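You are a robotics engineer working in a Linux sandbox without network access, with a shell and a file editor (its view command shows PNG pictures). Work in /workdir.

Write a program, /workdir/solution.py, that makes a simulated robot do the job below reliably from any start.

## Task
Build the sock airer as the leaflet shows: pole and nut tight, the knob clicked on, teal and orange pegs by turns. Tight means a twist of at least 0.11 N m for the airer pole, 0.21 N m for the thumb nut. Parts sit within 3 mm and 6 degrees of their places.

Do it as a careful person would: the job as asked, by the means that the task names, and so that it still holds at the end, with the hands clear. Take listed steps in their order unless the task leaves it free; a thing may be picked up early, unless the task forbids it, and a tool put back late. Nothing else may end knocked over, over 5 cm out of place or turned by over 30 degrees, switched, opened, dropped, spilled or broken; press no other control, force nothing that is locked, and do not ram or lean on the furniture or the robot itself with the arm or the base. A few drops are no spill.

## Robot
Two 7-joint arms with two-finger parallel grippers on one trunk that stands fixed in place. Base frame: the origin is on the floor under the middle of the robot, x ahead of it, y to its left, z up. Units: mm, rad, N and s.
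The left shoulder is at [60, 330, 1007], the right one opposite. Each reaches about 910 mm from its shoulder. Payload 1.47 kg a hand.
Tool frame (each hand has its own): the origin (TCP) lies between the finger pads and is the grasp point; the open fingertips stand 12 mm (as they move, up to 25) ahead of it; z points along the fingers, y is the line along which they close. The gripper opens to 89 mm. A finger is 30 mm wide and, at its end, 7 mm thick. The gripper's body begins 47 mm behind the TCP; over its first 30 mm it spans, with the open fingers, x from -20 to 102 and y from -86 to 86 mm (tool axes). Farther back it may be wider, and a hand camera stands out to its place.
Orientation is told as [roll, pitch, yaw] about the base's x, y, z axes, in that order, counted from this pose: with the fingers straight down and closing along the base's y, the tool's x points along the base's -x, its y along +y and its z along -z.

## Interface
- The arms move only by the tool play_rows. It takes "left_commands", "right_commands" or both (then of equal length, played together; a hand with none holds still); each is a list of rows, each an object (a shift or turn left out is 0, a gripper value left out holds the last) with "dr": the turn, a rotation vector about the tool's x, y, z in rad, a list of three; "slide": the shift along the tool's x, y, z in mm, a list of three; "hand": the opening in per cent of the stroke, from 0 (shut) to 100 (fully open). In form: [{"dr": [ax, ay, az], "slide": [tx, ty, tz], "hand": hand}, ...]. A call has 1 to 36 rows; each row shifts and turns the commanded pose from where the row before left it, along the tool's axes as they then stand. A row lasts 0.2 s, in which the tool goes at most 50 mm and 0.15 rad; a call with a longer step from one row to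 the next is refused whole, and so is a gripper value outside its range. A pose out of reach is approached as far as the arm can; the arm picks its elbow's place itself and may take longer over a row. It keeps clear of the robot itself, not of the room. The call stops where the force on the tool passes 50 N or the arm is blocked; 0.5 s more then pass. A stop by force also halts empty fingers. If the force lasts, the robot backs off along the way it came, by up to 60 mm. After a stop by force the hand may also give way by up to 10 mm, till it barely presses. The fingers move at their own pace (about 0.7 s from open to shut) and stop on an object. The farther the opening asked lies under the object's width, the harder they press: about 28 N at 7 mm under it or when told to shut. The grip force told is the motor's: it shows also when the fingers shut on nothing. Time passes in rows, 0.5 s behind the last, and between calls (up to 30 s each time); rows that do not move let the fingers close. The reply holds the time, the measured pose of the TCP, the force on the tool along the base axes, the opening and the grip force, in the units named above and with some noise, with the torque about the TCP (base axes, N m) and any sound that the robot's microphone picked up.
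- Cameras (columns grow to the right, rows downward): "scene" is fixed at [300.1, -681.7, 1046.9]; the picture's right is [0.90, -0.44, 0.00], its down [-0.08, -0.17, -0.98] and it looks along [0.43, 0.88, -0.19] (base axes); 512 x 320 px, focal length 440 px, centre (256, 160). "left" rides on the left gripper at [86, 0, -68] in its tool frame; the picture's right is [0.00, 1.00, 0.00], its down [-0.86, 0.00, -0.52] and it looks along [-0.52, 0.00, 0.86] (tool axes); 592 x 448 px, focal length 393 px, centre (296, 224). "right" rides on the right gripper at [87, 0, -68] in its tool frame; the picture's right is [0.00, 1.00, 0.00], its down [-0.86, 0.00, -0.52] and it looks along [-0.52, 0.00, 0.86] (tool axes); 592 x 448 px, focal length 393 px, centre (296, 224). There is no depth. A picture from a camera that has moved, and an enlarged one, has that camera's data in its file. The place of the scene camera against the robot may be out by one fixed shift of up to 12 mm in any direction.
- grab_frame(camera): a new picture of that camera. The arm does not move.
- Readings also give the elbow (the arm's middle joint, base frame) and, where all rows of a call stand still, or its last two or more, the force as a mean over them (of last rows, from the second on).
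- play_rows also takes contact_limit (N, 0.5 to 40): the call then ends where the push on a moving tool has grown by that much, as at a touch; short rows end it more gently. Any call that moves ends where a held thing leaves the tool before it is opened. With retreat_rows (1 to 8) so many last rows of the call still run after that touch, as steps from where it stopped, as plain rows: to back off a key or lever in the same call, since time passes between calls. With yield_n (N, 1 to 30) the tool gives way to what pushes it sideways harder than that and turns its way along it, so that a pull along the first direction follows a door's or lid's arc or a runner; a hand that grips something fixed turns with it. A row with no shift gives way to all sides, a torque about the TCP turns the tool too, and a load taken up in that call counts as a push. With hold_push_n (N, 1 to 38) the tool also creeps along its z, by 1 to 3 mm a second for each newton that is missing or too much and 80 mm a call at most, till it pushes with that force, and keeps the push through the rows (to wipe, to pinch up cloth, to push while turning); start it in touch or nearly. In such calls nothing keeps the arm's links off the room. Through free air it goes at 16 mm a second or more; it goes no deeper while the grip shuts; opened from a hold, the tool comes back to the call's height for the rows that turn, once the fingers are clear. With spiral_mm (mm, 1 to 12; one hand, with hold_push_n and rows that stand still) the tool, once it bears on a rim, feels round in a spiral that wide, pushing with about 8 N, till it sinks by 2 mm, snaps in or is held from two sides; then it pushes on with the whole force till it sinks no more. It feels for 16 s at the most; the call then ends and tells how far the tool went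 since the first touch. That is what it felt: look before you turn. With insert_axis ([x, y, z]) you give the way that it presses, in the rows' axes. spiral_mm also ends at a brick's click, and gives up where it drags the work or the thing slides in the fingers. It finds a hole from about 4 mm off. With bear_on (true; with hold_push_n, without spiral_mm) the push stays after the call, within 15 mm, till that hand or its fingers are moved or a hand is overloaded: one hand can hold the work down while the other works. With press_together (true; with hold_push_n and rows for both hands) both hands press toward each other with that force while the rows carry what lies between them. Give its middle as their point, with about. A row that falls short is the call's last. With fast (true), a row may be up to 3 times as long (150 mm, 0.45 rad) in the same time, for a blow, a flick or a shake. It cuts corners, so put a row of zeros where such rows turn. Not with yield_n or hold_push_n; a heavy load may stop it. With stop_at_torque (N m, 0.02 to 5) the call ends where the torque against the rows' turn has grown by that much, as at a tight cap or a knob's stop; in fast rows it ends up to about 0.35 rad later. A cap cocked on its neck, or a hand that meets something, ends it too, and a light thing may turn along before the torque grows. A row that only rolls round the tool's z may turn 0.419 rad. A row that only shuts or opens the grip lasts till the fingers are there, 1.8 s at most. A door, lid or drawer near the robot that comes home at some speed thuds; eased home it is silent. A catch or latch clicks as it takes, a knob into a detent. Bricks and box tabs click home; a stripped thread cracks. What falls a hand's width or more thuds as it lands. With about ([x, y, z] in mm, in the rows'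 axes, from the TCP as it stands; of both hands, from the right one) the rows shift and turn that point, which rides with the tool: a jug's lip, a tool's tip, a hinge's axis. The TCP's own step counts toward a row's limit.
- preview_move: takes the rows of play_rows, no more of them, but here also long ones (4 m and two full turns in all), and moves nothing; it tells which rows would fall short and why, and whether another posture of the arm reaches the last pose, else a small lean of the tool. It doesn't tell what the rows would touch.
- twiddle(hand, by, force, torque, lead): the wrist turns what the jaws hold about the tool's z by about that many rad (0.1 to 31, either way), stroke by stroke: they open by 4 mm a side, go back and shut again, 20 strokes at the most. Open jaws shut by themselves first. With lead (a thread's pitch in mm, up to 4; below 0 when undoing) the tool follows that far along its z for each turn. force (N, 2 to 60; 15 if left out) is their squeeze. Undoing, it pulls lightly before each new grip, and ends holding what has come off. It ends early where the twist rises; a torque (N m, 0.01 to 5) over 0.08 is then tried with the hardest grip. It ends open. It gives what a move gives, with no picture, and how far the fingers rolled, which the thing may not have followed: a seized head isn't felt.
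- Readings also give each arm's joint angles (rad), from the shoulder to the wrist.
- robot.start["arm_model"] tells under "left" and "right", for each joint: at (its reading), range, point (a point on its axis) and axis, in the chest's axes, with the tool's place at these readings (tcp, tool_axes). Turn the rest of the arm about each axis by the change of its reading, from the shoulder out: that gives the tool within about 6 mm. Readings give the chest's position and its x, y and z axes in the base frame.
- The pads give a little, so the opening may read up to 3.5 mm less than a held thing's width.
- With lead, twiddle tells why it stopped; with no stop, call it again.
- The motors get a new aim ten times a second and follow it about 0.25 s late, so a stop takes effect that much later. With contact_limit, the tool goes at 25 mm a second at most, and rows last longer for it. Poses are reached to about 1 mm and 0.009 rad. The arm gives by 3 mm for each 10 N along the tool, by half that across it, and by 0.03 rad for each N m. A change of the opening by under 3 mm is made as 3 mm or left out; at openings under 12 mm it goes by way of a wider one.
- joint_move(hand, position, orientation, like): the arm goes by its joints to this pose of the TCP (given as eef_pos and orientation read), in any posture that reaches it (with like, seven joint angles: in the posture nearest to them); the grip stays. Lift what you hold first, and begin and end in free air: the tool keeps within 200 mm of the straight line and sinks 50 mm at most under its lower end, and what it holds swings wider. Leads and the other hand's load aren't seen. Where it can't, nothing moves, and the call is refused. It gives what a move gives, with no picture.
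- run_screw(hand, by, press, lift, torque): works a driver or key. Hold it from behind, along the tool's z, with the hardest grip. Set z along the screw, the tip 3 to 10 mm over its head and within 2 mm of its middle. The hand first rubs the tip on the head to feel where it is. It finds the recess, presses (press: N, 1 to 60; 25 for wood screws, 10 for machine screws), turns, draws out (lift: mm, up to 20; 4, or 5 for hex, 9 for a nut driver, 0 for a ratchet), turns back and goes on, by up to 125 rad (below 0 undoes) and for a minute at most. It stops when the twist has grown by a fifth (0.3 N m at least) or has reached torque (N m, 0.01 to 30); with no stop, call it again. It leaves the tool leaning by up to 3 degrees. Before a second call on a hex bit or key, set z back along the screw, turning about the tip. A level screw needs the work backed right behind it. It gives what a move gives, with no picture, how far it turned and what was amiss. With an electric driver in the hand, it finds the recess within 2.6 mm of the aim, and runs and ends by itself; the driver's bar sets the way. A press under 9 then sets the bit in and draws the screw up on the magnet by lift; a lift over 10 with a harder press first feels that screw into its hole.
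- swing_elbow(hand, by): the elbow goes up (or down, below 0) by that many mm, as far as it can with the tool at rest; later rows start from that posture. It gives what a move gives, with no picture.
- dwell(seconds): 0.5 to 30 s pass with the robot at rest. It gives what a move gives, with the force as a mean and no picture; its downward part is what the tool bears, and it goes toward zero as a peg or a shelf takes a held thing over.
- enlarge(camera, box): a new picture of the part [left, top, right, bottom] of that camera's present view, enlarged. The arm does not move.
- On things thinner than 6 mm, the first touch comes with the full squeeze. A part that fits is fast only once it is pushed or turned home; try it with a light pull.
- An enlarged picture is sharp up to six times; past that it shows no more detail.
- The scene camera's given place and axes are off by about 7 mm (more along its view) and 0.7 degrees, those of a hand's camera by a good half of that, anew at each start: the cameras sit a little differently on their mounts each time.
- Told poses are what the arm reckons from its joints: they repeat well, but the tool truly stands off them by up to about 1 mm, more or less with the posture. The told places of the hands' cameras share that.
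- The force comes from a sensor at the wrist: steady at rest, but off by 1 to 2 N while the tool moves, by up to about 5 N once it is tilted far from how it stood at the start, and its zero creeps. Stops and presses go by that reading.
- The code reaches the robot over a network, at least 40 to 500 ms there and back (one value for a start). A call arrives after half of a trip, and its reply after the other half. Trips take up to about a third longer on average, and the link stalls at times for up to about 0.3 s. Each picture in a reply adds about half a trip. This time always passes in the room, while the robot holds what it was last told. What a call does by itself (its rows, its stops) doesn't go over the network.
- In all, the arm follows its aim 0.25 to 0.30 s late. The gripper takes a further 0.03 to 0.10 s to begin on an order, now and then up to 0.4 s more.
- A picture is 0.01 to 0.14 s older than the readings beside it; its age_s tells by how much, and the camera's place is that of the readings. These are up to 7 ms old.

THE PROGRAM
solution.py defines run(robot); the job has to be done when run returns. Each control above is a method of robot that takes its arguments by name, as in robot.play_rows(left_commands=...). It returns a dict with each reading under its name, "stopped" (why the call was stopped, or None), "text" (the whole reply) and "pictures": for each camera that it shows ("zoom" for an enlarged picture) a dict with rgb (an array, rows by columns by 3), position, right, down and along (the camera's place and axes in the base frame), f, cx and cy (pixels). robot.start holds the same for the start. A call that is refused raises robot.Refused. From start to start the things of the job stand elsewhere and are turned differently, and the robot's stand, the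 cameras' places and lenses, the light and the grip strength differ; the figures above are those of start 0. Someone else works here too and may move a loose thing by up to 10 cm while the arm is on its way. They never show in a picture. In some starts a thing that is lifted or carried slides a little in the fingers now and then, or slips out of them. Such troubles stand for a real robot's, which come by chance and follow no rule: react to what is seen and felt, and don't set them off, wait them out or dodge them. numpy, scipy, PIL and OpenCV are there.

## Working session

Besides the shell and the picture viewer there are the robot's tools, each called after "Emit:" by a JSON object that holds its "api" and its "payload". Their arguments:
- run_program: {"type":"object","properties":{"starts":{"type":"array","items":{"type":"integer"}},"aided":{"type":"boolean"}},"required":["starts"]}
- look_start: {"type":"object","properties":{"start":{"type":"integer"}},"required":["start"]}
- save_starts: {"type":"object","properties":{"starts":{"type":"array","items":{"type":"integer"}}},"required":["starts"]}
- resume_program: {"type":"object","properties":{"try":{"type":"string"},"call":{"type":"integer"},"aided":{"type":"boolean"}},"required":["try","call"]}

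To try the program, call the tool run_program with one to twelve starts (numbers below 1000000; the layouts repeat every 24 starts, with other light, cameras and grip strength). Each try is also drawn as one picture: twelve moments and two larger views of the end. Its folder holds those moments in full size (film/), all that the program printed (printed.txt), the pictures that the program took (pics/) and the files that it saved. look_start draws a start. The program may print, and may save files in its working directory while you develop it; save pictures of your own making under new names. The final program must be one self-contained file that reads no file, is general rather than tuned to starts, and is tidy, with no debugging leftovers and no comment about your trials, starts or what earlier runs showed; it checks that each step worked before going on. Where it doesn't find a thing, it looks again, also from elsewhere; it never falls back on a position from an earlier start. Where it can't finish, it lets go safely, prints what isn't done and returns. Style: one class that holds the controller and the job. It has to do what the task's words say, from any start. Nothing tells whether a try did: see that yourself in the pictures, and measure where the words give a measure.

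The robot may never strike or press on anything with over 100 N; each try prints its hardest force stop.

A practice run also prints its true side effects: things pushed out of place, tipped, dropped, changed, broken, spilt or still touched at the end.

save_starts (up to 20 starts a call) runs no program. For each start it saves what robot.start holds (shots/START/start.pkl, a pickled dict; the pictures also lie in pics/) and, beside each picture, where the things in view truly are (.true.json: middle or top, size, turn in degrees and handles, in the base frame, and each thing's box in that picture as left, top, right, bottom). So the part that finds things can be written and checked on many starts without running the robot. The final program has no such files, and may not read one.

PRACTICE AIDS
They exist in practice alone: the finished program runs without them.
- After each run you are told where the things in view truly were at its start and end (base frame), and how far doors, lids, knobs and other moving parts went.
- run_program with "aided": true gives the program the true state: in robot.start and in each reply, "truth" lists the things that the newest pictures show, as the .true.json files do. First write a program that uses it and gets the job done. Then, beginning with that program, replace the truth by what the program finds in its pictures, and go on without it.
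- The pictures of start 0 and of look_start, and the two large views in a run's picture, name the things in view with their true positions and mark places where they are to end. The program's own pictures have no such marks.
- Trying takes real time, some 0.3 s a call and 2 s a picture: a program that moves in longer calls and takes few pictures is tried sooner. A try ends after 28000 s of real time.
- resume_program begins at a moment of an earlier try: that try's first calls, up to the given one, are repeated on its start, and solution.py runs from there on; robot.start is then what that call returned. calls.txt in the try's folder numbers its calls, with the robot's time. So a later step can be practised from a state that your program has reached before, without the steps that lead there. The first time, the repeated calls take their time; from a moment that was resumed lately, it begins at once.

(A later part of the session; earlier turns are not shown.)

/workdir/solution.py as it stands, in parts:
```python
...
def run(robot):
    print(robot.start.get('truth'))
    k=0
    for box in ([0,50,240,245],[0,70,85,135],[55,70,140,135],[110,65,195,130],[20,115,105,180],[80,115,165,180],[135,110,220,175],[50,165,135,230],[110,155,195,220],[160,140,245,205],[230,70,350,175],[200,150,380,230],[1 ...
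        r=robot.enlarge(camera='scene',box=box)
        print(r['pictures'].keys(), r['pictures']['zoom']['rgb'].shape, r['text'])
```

Emit:
{"api": "run_program", "payload": {"starts": [4], "aided": true}}

```text
start 4: the program ran to its end; ended at 4 s after 13 calls; force stops 0; side effects: none; picture: runs/003_start4/film.png
truly, at the start (base frame, mm): airer foot middle [714.0, 235.0, 756.0], turned -98.0 degrees; bearing bush middle [824.0, -127.0, 753.0], turned -96.0 degrees; airer hub middle [660.0, 46.0, 752.0], turned -112.0 degrees; airer arm middle [574.0, 493.0, 762.0], turned -95.0 degrees; dolly peg middle [644.0, -147.0, 781.0], turned -58.0 degrees; airer arm middle [616.0, 489.0, 762.0], turned -95.0 degrees; dolly peg middle [665.0, -181.0, 781.0], turned -58.0 degrees; airer arm middle [657.0, 485.0, 762.0], turned -95.0 degrees; dolly peg middle [686.0, -215.0, 781.0], turned -58.0 degrees; airer arm middle [699.0, 481.0, 762.0], turned -95.0 degrees; dolly peg middle [678.0, -126.0, 781.0], turned -58.0 degrees; airer arm middle [741.0, 478.0, 762.0], turned -95.0 degrees; dolly peg middle [699.0, -160.0, 781.0], turned -58.0 degrees; airer arm middle [783.0, 474.0, 762.0], turned -95.0 degrees; dolly peg middle [720.0, -194.0, 781.0], turned -58.0 degrees; clamp disc middle [831.0, -62.0, 753.0], turned -96.0 degrees
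truly, at the end (base frame, mm): airer foot middle [714.0, 235.0, 756.0], turned -98.0 degrees; bearing bush middle [824.0, -127.0, 753.0], turned -96.0 degrees; airer hub middle [660.0, 46.0, 752.0], turned -112.0 degrees; airer arm middle [574.0, 493.0, 762.0], turned -95.0 degrees; dolly peg middle [644.0, -147.0, 781.0], turned -58.0 degrees; airer arm middle [616.0, 489.0, 762.0], turned -95.0 degrees; dolly peg middle [665.0, -181.0, 781.0], turned -58.0 degrees; airer arm middle [657.0, 485.0, 762.0], turned -95.0 degrees; dolly peg middle [686.0, -215.0, 781.0], turned -58.0 degrees; airer arm middle [699.0, 481.0, 762.0], turned -95.0 degrees; dolly peg middle [678.0, -126.0, 781.0], turned -58.0 degrees; airer arm middle [741.0, 478.0, 762.0], turned -95.0 degrees; dolly peg middle [699.0, -160.0, 781.0], turned -58.0 degrees; airer arm middle [783.0, 474.0, 762.0], turned -95.0 degrees; dolly peg middle [720.0, -194.0, 781.0], turned -58.0 degrees; clamp disc middle [831.0, -62.0, 753.0], turned -96.0 degrees
0], 'yaw': -95.0, 'tilt': 0, 'foot_top_z': [747.0, 777.0]}, {'name': 'dolly peg', 'centre': [665.0, -181.0, 781.0], 'size': [18.0, 18.0, 75.0], 'yaw': -58.0, 'tilt': 0, 'foot_top_z': [744.0, 819.0]}, {'name': 'airer arm', 'centre': [657.0, 485.0, 762.0], 'size': [111.0, 22.0, 30.0], 'yaw': -95.0, 'tilt': 0, 'foot_top_z': [747.0, 777.0]}, {'name': 'dolly peg', 'centre': [686.0, -215.0, 781.0], 'size': [18.0, 18.0, 75.0], 'yaw': -58.0, 'tilt': 0, 'foot_top_z': [744.0, 819.0]}, {'name': 'airer arm', 'centre': [699.0, 481.0, 762.0], 'size': [111.0, 22.0, 30.0], 'yaw': -95.0, 'tilt': 0, 'foot_top_z': [747.0, 777.0]}, {'name': 'dolly peg', 'centre': [678.0, -126.0, 781.0], 'size': [18.0, 18.0, 75.0], 'yaw': -58.0, 'tilt': 0, 'foot_top_z': [744.0, 819.0]}, {'name':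 'airer arm', 'centre': [741.0, 478.0, 762.0], 'size': [111.0, 22.0, 30.0], 'yaw': -95.0, 'tilt': 0, 'foot_top_z': [747.0, 777.0]}, {'name': 'dolly peg', 'centre': [699.0, -160.0, 781.0], 'size': [18.0, 18.0, 75.0], 'yaw': -58.0, 'tilt': 0, 'foot_top_z': [744.0, 819.0]}, {'name': 'airer arm', 'centre': [783.0, 474.0, 762.0], 'size': [111.0, 22.0, 30.0], 'yaw': -95.0, 'tilt': 0, 'foot_top_z': [747.0, 777.0]}, {'name': 'dolly peg', 'centre': [720.0, -194.0, 781.0], 'size': [18.0, 18.0, 75.0], 'yaw': -58.0, 'tilt': 0, 'foot_top_z': [744.0, 819.0]}, {'name': 'clamp disc', 'centre': [831.0, -62.0, 753.0], 'size': [52.0, 52.0, 10.0], 'yaw': -96.0, 'tilt': 0, 'foot_top_z': [748.0, 758.0]}]
dict_keys(['zoom']) (320, 512, 3) 1.64 times; it has an f, cx and cy of its own
dict_keys(['zoom']) (320, 512, 3) 4.92 times; it has an f, cx and cy of its own
dict_keys(['zoom']) (320, 512, 3) 4.92 times; it has an f, cx and cy of its own
dict_keys(['zoom']) (320, 512, 3) 4.92 times; it has an f, cx and cy of its own
dict_keys(['zoom']) (320, 512, 3) 4.92 times; it has an f, cx and cy of its own
dict_keys(['zoom']) (320, 512, 3) 4.92 times; it has an f, cx and cy of its own
dict_keys(['zoom']) (320, 512, 3) 4.92 times; it has an f, cx and cy of its own
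dict_keys(['zoom']) (320, 512, 3) 4.92 times; it has an f, cx and cy of its own
dict_keys(['zoom']) (320, 512, 3) 4.92 times; it has an f, cx and cy of its own
dict_keys(['zoom']) (320, 512, 3) 4.92 times; it has an f, cx and cy of its own
dict_keys(['zoom']) (320, 512, 3) 3.05 times; it has an f, cx and cy of its own
dict_keys(['zoom']) (320, 512, 3) 2.84 times; it has an f, cx and cy of its own
dict_keys(['zoom']) (320, 512, 3) 2.56 times; it has an f, cx and cy of its own
```

```bash
cd /workdir; ls -R runs/003_start4 | head -60; cat runs/003_start4/calls.txt; cat > /tmp/mont.py <<'E'
import sys,numpy as np
from PIL import Image
out=sys.argv[1]; n=int(sys.argv[2]); fs=sys.argv[3:]
ims=[Image.open(f).convert('RGB') for f in fs]
w=max(i.width for i in ims);h=max(i.height for i in ims)
M=Image.new('RGB',(w*n,h*((len(ims)+n-1)//n)))
for k,i in enumerate(ims): M.paste(i,(w*(k%n),h*(k//n)))
M.save(out)
E
python3 /tmp/mont.py /tmp/a.png 3 $(ls runs/003_start4/pics/*zoom.png | head -12)
```

```text
runs/003_start4:
calls.txt
film
film.png
pics
printed.txt
solution.py

runs/003_start4/film:
00_0s.png
01_0s.png
02_0s.png
03_0s.png
04_0s.png
05_0s.png
06_4s.png
07_4s.png
08_4s.png
09_4s.png
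10_4s.png
11_4s.png

runs/003_start4/pics:
000_left.json
000_left.png
000_right.json
000_right.png
000_scene.json
000_scene.png
001_zoom.json
001_zoom.png
002_zoom.json
002_zoom.png
003_zoom.json
003_zoom.png
004_zoom.json
004_zoom.png
005_zoom.json
005_zoom.png
006_zoom.json
006_zoom.png
007_zoom.json
007_zoom.png
008_zoom.json
008_zoom.png
009_zoom.json
009_zoom.png
010_zoom.json
010_zoom.png
011_zoom.json
011_zoom.png
012_zoom.json
012_zoom.png
013_zoom.json
013_zoom.png
1 0.1 s enlarge
2 0.5 s enlarge
3 0.8 s enlarge
4 1.1 s enlarge
5 1.4 s enlarge
6 1.7 s enlarge
7 1.9 s enlarge
8 2.2 s enlarge
9 2.5 s enlarge
10 2.9 s enlarge
11 3.2 s enlarge
12 3.5 s enlarge
13 3.8 s enlarge
```

View /tmp/a.png

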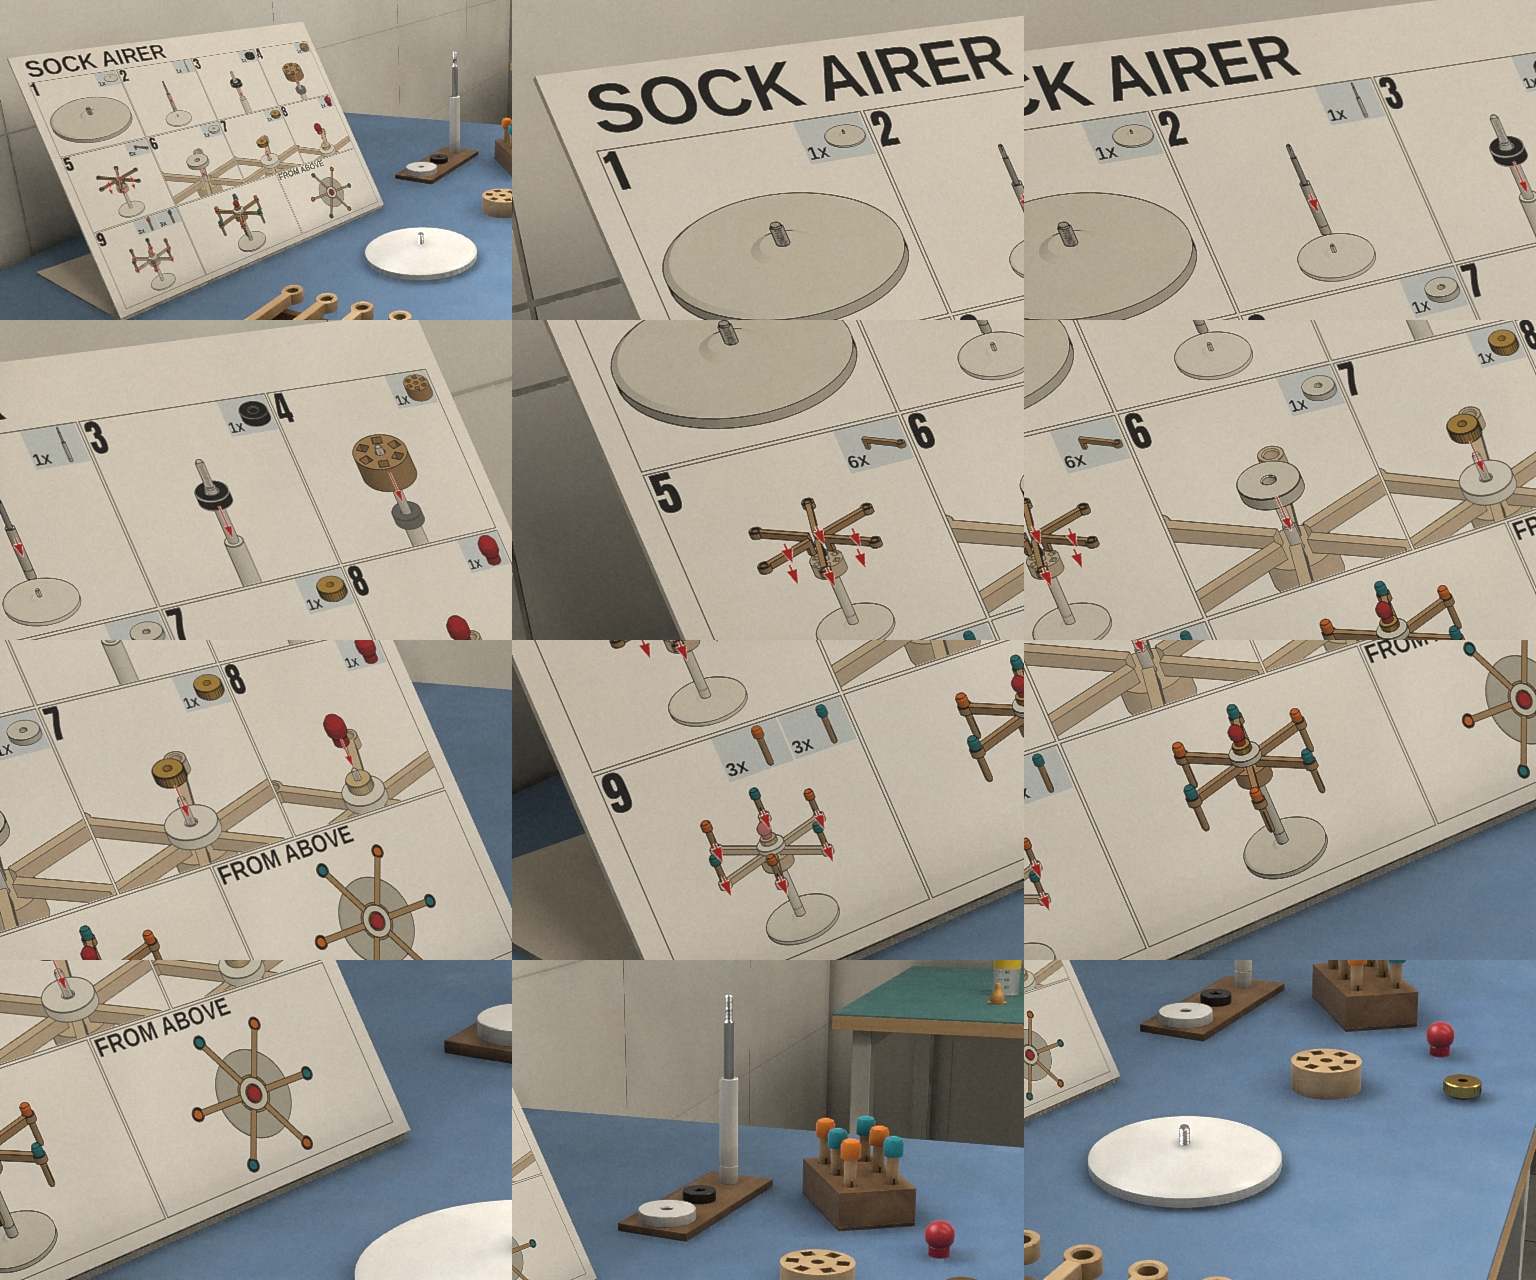

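View /workdir/runs/003_start4/film.png

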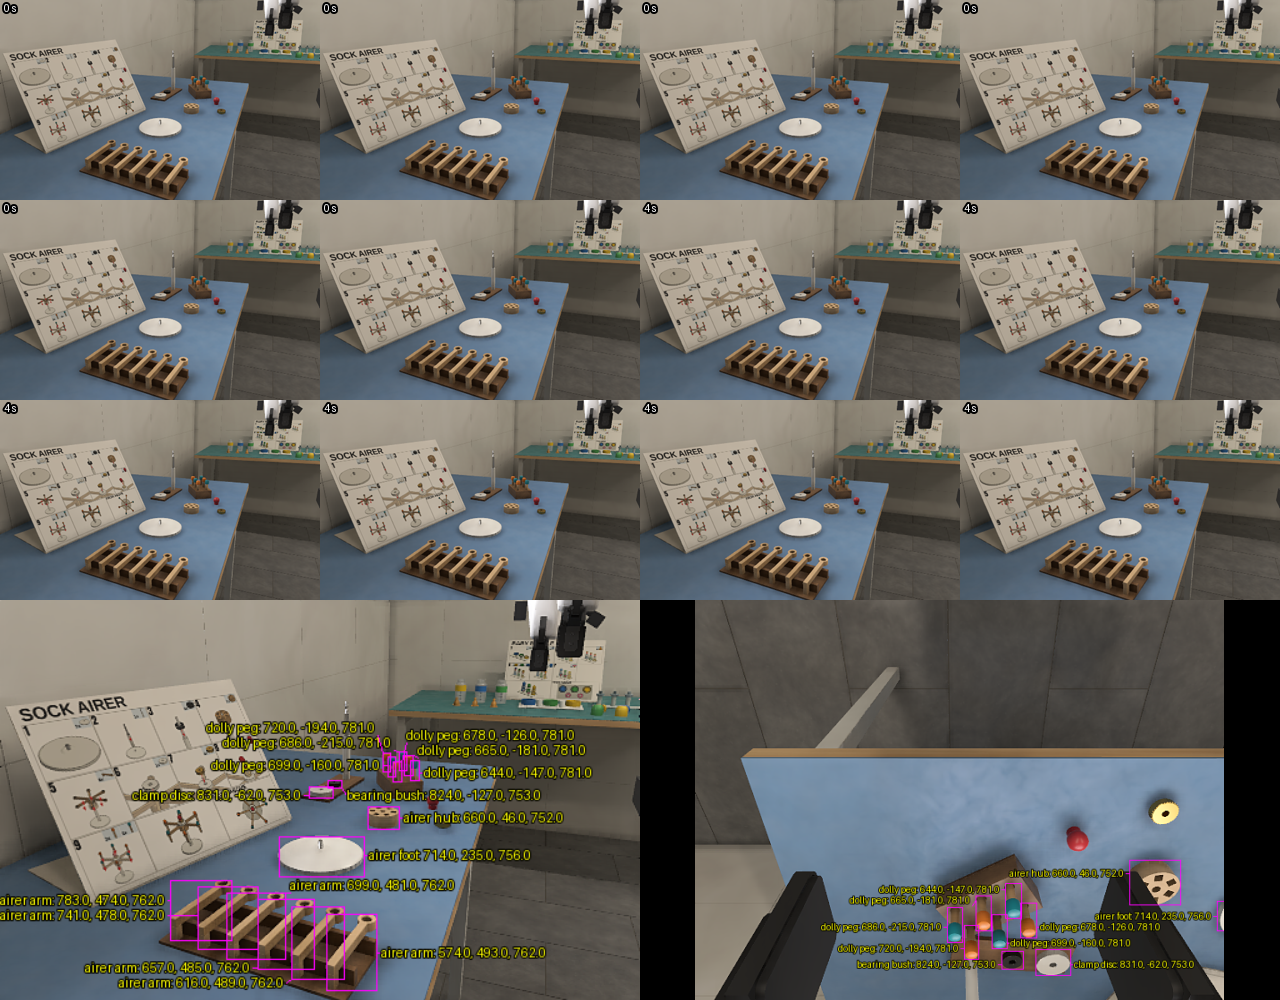

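```bash
mkdir -p /workdir/dev; cd /workdir; cat > dev/base.py <<'E'
import numpy as np, pickle, os
from scipy.spatial.transform import Rotation as Rot
R0=np.diag([-1.,1.,-1.])
SH={'left':np.array([60.,330,1007]),'right':np.array([60.,-330,1007])}
def rpy2R(o): return Rot.from_euler('xyz',o).as_matrix()@R0
def R2rpy(R): return Rot.from_matrix(R@R0).as_euler('xyz')
def toolR(az,tilt=0.,spin=0.):
    """camera side toward az, fingers leaning toward az by tilt"""
    B=np.diag([1.,-1.,-1.])
    return (Rot.from_euler('z',az)*Rot.from_euler('y',-tilt)).as_matrix()@B@Rot.from_euler('z',spin).as_matrix()
def az_of(h,p): return np.arctan2(p[1]-SH[h][1],p[0]-SH[h][0])
class Kin:
    def __init__(s,m):
        s.at=np.array(m['at']);s.P=np.array(m['point'])+[0,0,1007];s.A=np.array(m['axis']);s.A/=np.linalg.norm(s.A,axis=1)[:,None]
        s.tcp=np.array(m['tcp'])+[0,0,1007];s.R=np.array(m['tool_axes']).T;s.rng=np.array(m['range'])
    def fk(s,q):
        R=np.eye(3);t=np.zeros(3);P=[];A=[]
        for i in range(7):
            p=R@s.P[i]+t;a=R@s.A[i];P.append(p);A.append(a)
            Q=Rot.from_rotvec(a*(q[i]-s.at[i])).as_matrix()
            R=Q@R;t=Q@(t-p)+p
        return R@s.tcp+t,R@s.R,np.array(P),np.array(A)
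    def ik(s,p,R,q0,it=100):
        q=np.array(q0,float)
        for _ in range(it):
            x,Q,P,A=s.fk(q)
            e=np.r_[(p-x)/300,Rot.from_matrix(R@Q.T).as_rotvec()]
            if np.abs(e).max()<1e-4:break
            J=np.r_[np.cross(A,x-P).T/300,A.T]
            d=J.T@np.linalg.solve(J@J.T+1e-3*np.eye(6),e)
            q=np.clip(q+d*min(1,.3/np.abs(d).max()),s.rng[:,0],s.rng[:,1])
        return q,np.linalg.norm(e[:3])*300,np.linalg.norm(e[3:])
class Dev:
    def __init__(s,robot):
        s.r=robot;s.last=dict(robot.start);s.n=0
    def upd(s,o,tag=''):
        s.last.update({k:v for k,v in o.items()});return o
    def pose(s,h): return np.array(s.last[h+'_eef_pos']),rpy2R(s.last[h+'_orientation'])
    def rows(s,p0,Ra,p1,Rb,step=40,ang=.14,hand=None):
        rv=Rot.from_matrix(Ra.T@Rb).as_rotvec()
        n=int(max(1,np.ceil(np.linalg.norm(p1-p0)/step),np.ceil(np.linalg.norm(rv)/ang)))
        out=[];R=Ra
        for i in range(n):
            r={'slide':(R.T@(p1-p0)/n).tolist(),'dr':(rv/n).tolist()}
            if hand is not None:r['hand']=hand
            out.append(r);R=R@Rot.from_rotvec(rv/n).as_matrix()
        return out
    def play(s,h,rows,show=True,**k):
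        o=s.upd(s.r.play_rows(**{h+'_commands':rows},**k))
        if show:s.show(h,o)
        return o
    def show(s,h,o):
        known=('time_s','left_','right_','chest')
        extra=[l for l in o['text'].split('\n') if not l.startswith(known)]
        print(f"t={o.get('time_s')} {h[0]} p={o.get(h+'_eef_pos')} o={o.get(h+'_orientation')} F={o.get(h+'_contact_force')} T={o.get(h+'_torque')} w={o.get(h+'_grip_width')} g={o.get(h+'_gripper_force')} stop={o['stopped']} {extra} {list(o.get('pictures',{}))}")
    def go(s,h,p,R=None,step=40,hand=None,**k):
        p0,Ra=s.pose(h)
        rows=s.rows(p0,Ra,np.array(p,float),Ra if R is None else R,step,hand=hand)
        for i in range(0,len(rows),36): o=s.play(h,rows[i:i+36],**k)
        return o
    def jm(s,h,p,R,like=None):
        k={} if like is None else {'like':[float(a) for a in like]}
        o=s.upd(s.r.joint_move(hand=h,position=[float(a) for a in p],orientation=R2rpy(R).tolist(),**k));s.show(h,o);print('   q',o[h+'_joint angles']);return o
    def grip(s,h,pc): return s.play(h,[{'hand':pc}])
    def pic(s,c): return s.r.grab_frame(camera=c)['pictures'][c]
    def zoom(s,pic,c,P,half):
        uv=proj(pic,P);H=half*pic['f']/((P-pic['position'])@pic['along'])
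        h,w=pic['rgb'].shape[:2]
        b=[uv[0]-H*w/h,uv[1]-H,uv[0]+H*w/h,uv[1]+H]
        b=[int(np.clip(b[0],0,w)),int(np.clip(b[1],0,h)),int(np.clip(b[2],0,w)),int(np.clip(b[3],0,h))]
        return s.r.enlarge(camera=c,box=b)['pictures']['zoom']
def proj(pic,P):
    d=np.asarray(P,float)-pic['position'];z=d@pic['along']
    return np.stack([pic['cx']+pic['f']*(d@pic['right'])/z,pic['cy']+pic['f']*(d@pic['down'])/z],-1)
def ray(pic,uv):
    uv=np.asarray(uv,float)
    return ((uv[...,:1]-pic['cx'])*pic['right']+(uv[...,1:]-pic['cy'])*pic['down'])/pic['f']+pic['along']
def onz(pic,uv,z):
    d=ray(pic,uv);return pic['position']+d*((z-pic['position'][2])/d[...,2:])
def load(f):
    import json
    from PIL import Image
    j=json.load(open(f[:-4]+'.json'));p={k:(np.array(v) if isinstance(v,list) else v) for k,v in j.items()}
    p['rgb']=np.array(Image.open(f).convert('RGB'));return p
def ortho(pic,z,x0,x1,y0,y1,res):
    import cv2
    X,Y=np.meshgrid(np.arange(x1,x0,-res),np.arange(y1,y0,-res),indexing='ij')
    uv=proj(pic,np.stack([X,Y,np.full_like(X,z,dtype=float)],-1)).astype(np.float32)-0.5
    return cv2.remap(pic['rgb'],uv[...,0],uv[...,1],cv2.INTER_LINEAR)
E
cat > /tmp/o.py <<'E'
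import sys;sys.path.insert(0,'/workdir/dev')
from base import *
import cv2
from PIL import Image
ims=[]
for s in (0,2,4,6,8,9,11,13,17,18,19,23):
    d=pickle.load(open(f'/workdir/shots/{s}/start.pkl','rb'))
    o=ortho(d['pictures']['scene'],742,450,1050,-350,650,2.).copy()
    for x in range(500,1051,100): cv2.line(o,(0,(1050-x)//2),(500,(1050-x)//2),(255,255,0),1); cv2.putText(o,str(x),(0,(1050-x)//2),0,.4,(255,255,0))
    for y in range(-300,651,100): cv2.line(o,((650-y)//2,290),((650-y)//2,300),(255,255,0),1); cv2.putText(o,str(y),((650-y)//2,296),0,.35,(255,255,0))
    cv2.putText(o,str(s),(460,25),0,0.7,(255,0,0),2)
    ims.append(o)
Image.fromarray(np.vstack([np.hstack(ims[i*3:i*3+3]) for i in range(4)])).save('/tmp/a.png')
E
python3 /tmp/o.py
```

```text
(no output)
```

View /tmp/a.png

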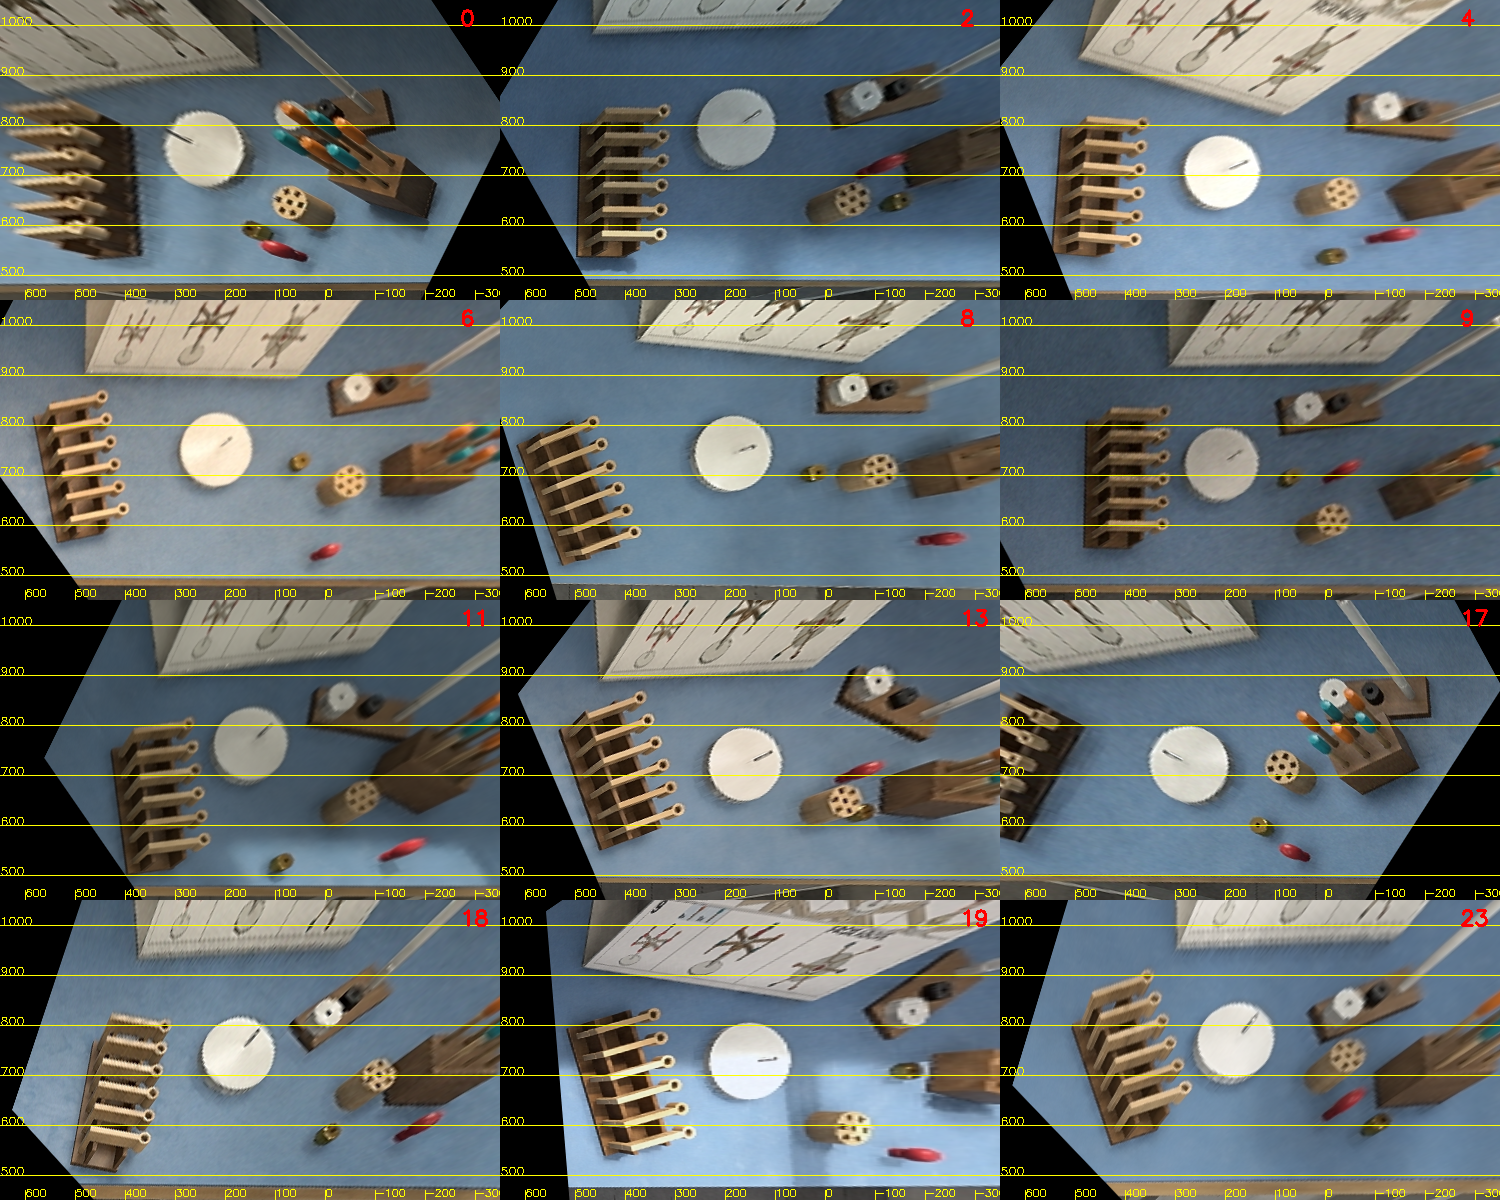

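```bash
cd /workdir; cat > solution.py <<'E'
import sys;sys.path.insert(0,'/workdir/dev')
from base import *
def run(robot):
    print(os.getcwd())
    d=Dev(robot)
    # reach previews
    for h,p,t in (('left',[780,330,770],0),('left',[790,330,770],0),('left',[800,330,770],.1),('right',[850,26,760],.8),('left',[850,26,760],.7),('right',[831,-62,760],.6)):
        p0,Ra=d.pose(h);p=np.array(p,float);R=toolR(az_of(h,p),t)
        print(h,p,t,robot.preview_move(**{h+'_commands':[{'slide':(Ra.T@(p-p0)).tolist(),'dr':Rot.from_matrix(Ra.T@R).as_rotvec().tolist()}]})['text'])
    p=np.array([640,-170,1020.]);d.jm('right',p,toolR(az_of('right',p),.54),like=[.3,0,0,1.5,0,1.2,0])
    r=d.pic('right')
    d.zoom(r,'right',np.array([824,-127,753.]),30)
    d.zoom(r,'right',np.array([831,-62,753.]),35)
    d.zoom(r,'right',np.array([817,-195,900.]),50)
    d.zoom(r,'right',np.array([817,-195,760.]),40)
    d.zoom(r,'right',np.array([680,-170,800.]),60)
    p=np.array([560,60,880.]);d.jm('left',p,toolR(az_of('left',p),.54),like=[.3,0,0,1.5,0,1.2,0])
    r=d.pic('left')
    d.zoom(r,'left',np.array([660,46,764.]),36)
    d.zoom(r,'left',np.array([550,-8,750.]),30)
    d.go('left',[670,240,880],toolR(0,.54))
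    r=d.pic('left')
    d.zoom(r,'left',np.array([714,235,760.]),30)
    d.go('left',[640,480,880],toolR(0,.54))
    r=d.pic('left')
    d.go('left',[560,480,860],toolR(0,1.1))
    r=d.pic('left')
    s=d.pic('scene')
    d.zoom(s,'scene',np.array([574,493,762.]),50)
    d.zoom(s,'scene',np.array([817,-195,930.]),50)
E
```

```text
(no output)
```

Emit:
{"api": "run_program", "payload": {"starts": [4]}}

```text
start 4: the program ran to its end; ended at 22 s after 27 calls; force stops 0; side effects: none; picture: runs/004_start4/film.png
truly, at the start (base frame, mm): airer foot middle [714.0, 235.0, 756.0], turned -98.0 degrees; bearing bush middle [824.0, -127.0, 753.0], turned -96.0 degrees; airer hub middle [660.0, 46.0, 752.0], turned -112.0 degrees; airer arm middle [574.0, 493.0, 762.0], turned -95.0 degrees; dolly peg middle [644.0, -147.0, 781.0], turned -58.0 degrees; airer arm middle [616.0, 489.0, 762.0], turned -95.0 degrees; dolly peg middle [665.0, -181.0, 781.0], turned -58.0 degrees; airer arm middle [657.0, 485.0, 762.0], turned -95.0 degrees; dolly peg middle [686.0, -215.0, 781.0], turned -58.0 degrees; airer arm middle [699.0, 481.0, 762.0], turned -95.0 degrees; dolly peg middle [678.0, -126.0, 781.0], turned -58.0 degrees; airer arm middle [741.0, 478.0, 762.0], turned -95.0 degrees; dolly peg middle [699.0, -160.0, 781.0], turned -58.0 degrees; airer arm middle [783.0, 474.0, 762.0], turned -95.0 degrees; dolly peg middle [720.0, -194.0, 781.0], turned -58.0 degrees; clamp disc middle [831.0, -62.0, 753.0], turned -96.0 degrees
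truly, at the end (base frame, mm): airer foot middle [714.0, 235.0, 756.0], turned -98.0 degrees; bearing bush middle [824.0, -127.0, 753.0], turned -96.0 degrees; airer hub middle [660.0, 46.0, 752.0], turned -112.0 degrees; airer arm middle [574.0, 493.0, 762.0], turned -95.0 degrees; dolly peg middle [644.0, -147.0, 781.0], turned -58.0 degrees; airer arm middle [616.0, 489.0, 762.0], turned -95.0 degrees; dolly peg middle [665.0, -181.0, 781.0], turned -58.0 degrees; airer arm middle [657.0, 485.0, 762.0], turned -95.0 degrees; dolly peg middle [686.0, -215.0, 781.0], turned -58.0 degrees; airer arm middle [699.0, 481.0, 762.0], turned -95.0 degrees; dolly peg middle [678.0, -126.0, 781.0], turned -58.0 degrees; airer arm middle [741.0, 478.0, 762.0], turned -95.0 degrees; dolly peg middle [699.0, -160.0, 781.0], turned -58.0 degrees; airer arm middle [783.0, 474.0, 762.0], turned -95.0 degrees; dolly peg middle [720.0, -194.0, 781.0], turned -58.0 degrees; clamp disc middle [831.0, -62.0, 753.0], turned -96.0 degrees
/workdir/runs/004_start4
left [780. 330. 770.] 0 left hand would fall short: row 1 (row 1: joint 7 at its end (1 is at the shoulder); short by 356.0 mm and 2.025 rad; another posture of the arm reaches the last pose)
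left [790. 330. 770.] 0 left hand would fall short: row 1 (row 1: joint 7 at its end (1 is at the shoulder); short by 362.0 mm and 2.025 rad; no clear posture reaches the last pose from here; it does with the tool turned by [0.0, -0.262, 0.0] rad about the base axes)
left [800. 330. 770.] 0.1 left hand would fall short: row 1 (row 1: joint 7 at its end (1 is at the shoulder); short by 368.0 mm and 2.042 rad; another posture of the arm reaches the last pose)
right [850.  26. 760.] 0.8 every row is in reach
left [850.  26. 760.] 0.7 every row is in reach
right [831. -62. 760.] 0.6 every row is in reach
t=4.9 r p=[640.2, -169.9, 1020.3] o=[0.004, 0.541, -2.871] F=[-0.2, 0.3, 0.1] T=[-0.04, -0.04, -0.03] w=88.8 g=0.2 stop=None [] []
   q [0.44, 0.073, -0.173, 2.018, 0.019, 0.51, -0.012]
t=11.2 l p=[559.5, 59.6, 879.7] o=[0.003, 0.539, 2.653] F=[-0.2, 0.0, 0.6] T=[0.06, 0.03, 0.0] w=88.8 g=0.0 stop=None [] []
   q [-0.293, 0.298, 0.728, 2.248, -0.784, 0.18, 0.607]
t=14.1 l p=[671.8, 240.1, 880.8] o=[0.003, 0.539, 3.138] F=[0.5, 0.1, 1.2] T=[0.02, 0.17, 0.01] w=88.8 g=0.1 stop=None ["left joints allow a turn about the tool's z of: [4.014, -3.665]"] []
t=17.7 l p=[639.9, 478.5, 881.0] o=[-0.002, 0.543, 3.137] F=[0.5, -0.1, 1.1] T=[0.05, 0.16, 0.02] w=88.8 g=0.0 stop=None ["left joints allow a turn about the tool's z of: [3.491, -4.014]"] []
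t=20.4 l p=[560.6, 481.4, 859.6] o=[0.0, 1.1, -3.135] F=[1.5, 0.1, 3.0] T=[0.06, 0.5, 0.02] w=88.8 g=0.0 stop=None ["left joints allow a turn about the tool's z of: [4.189, -5.411]"] []
```

```bash
cd /workdir; ls runs/004_start4/pics/*.png | xargs -n1 basename | tr '\n' ' '; python3 /tmp/mont.py /tmp/a.png 3 $(ls runs/004_start4/pics/*.png | grep -v 000_ | head -9);  python3 /tmp/mont.py /tmp/b.png 3 $(ls runs/004_start4/pics/*.png | grep -v 000_ | tail -n +10 | grep -v scene)
```

```text
000_left.png 000_right.png 000_scene.png 008_right.png 010_zoom.png 011_zoom.png 012_zoom.png 013_zoom.png 014_zoom.png 017_left.png 018_zoom.png 019_zoom.png 021_left.png 022_zoom.png 025_left.png 027_left.png 028_scene.png 029_zoom.png 030_zoom.png 
```

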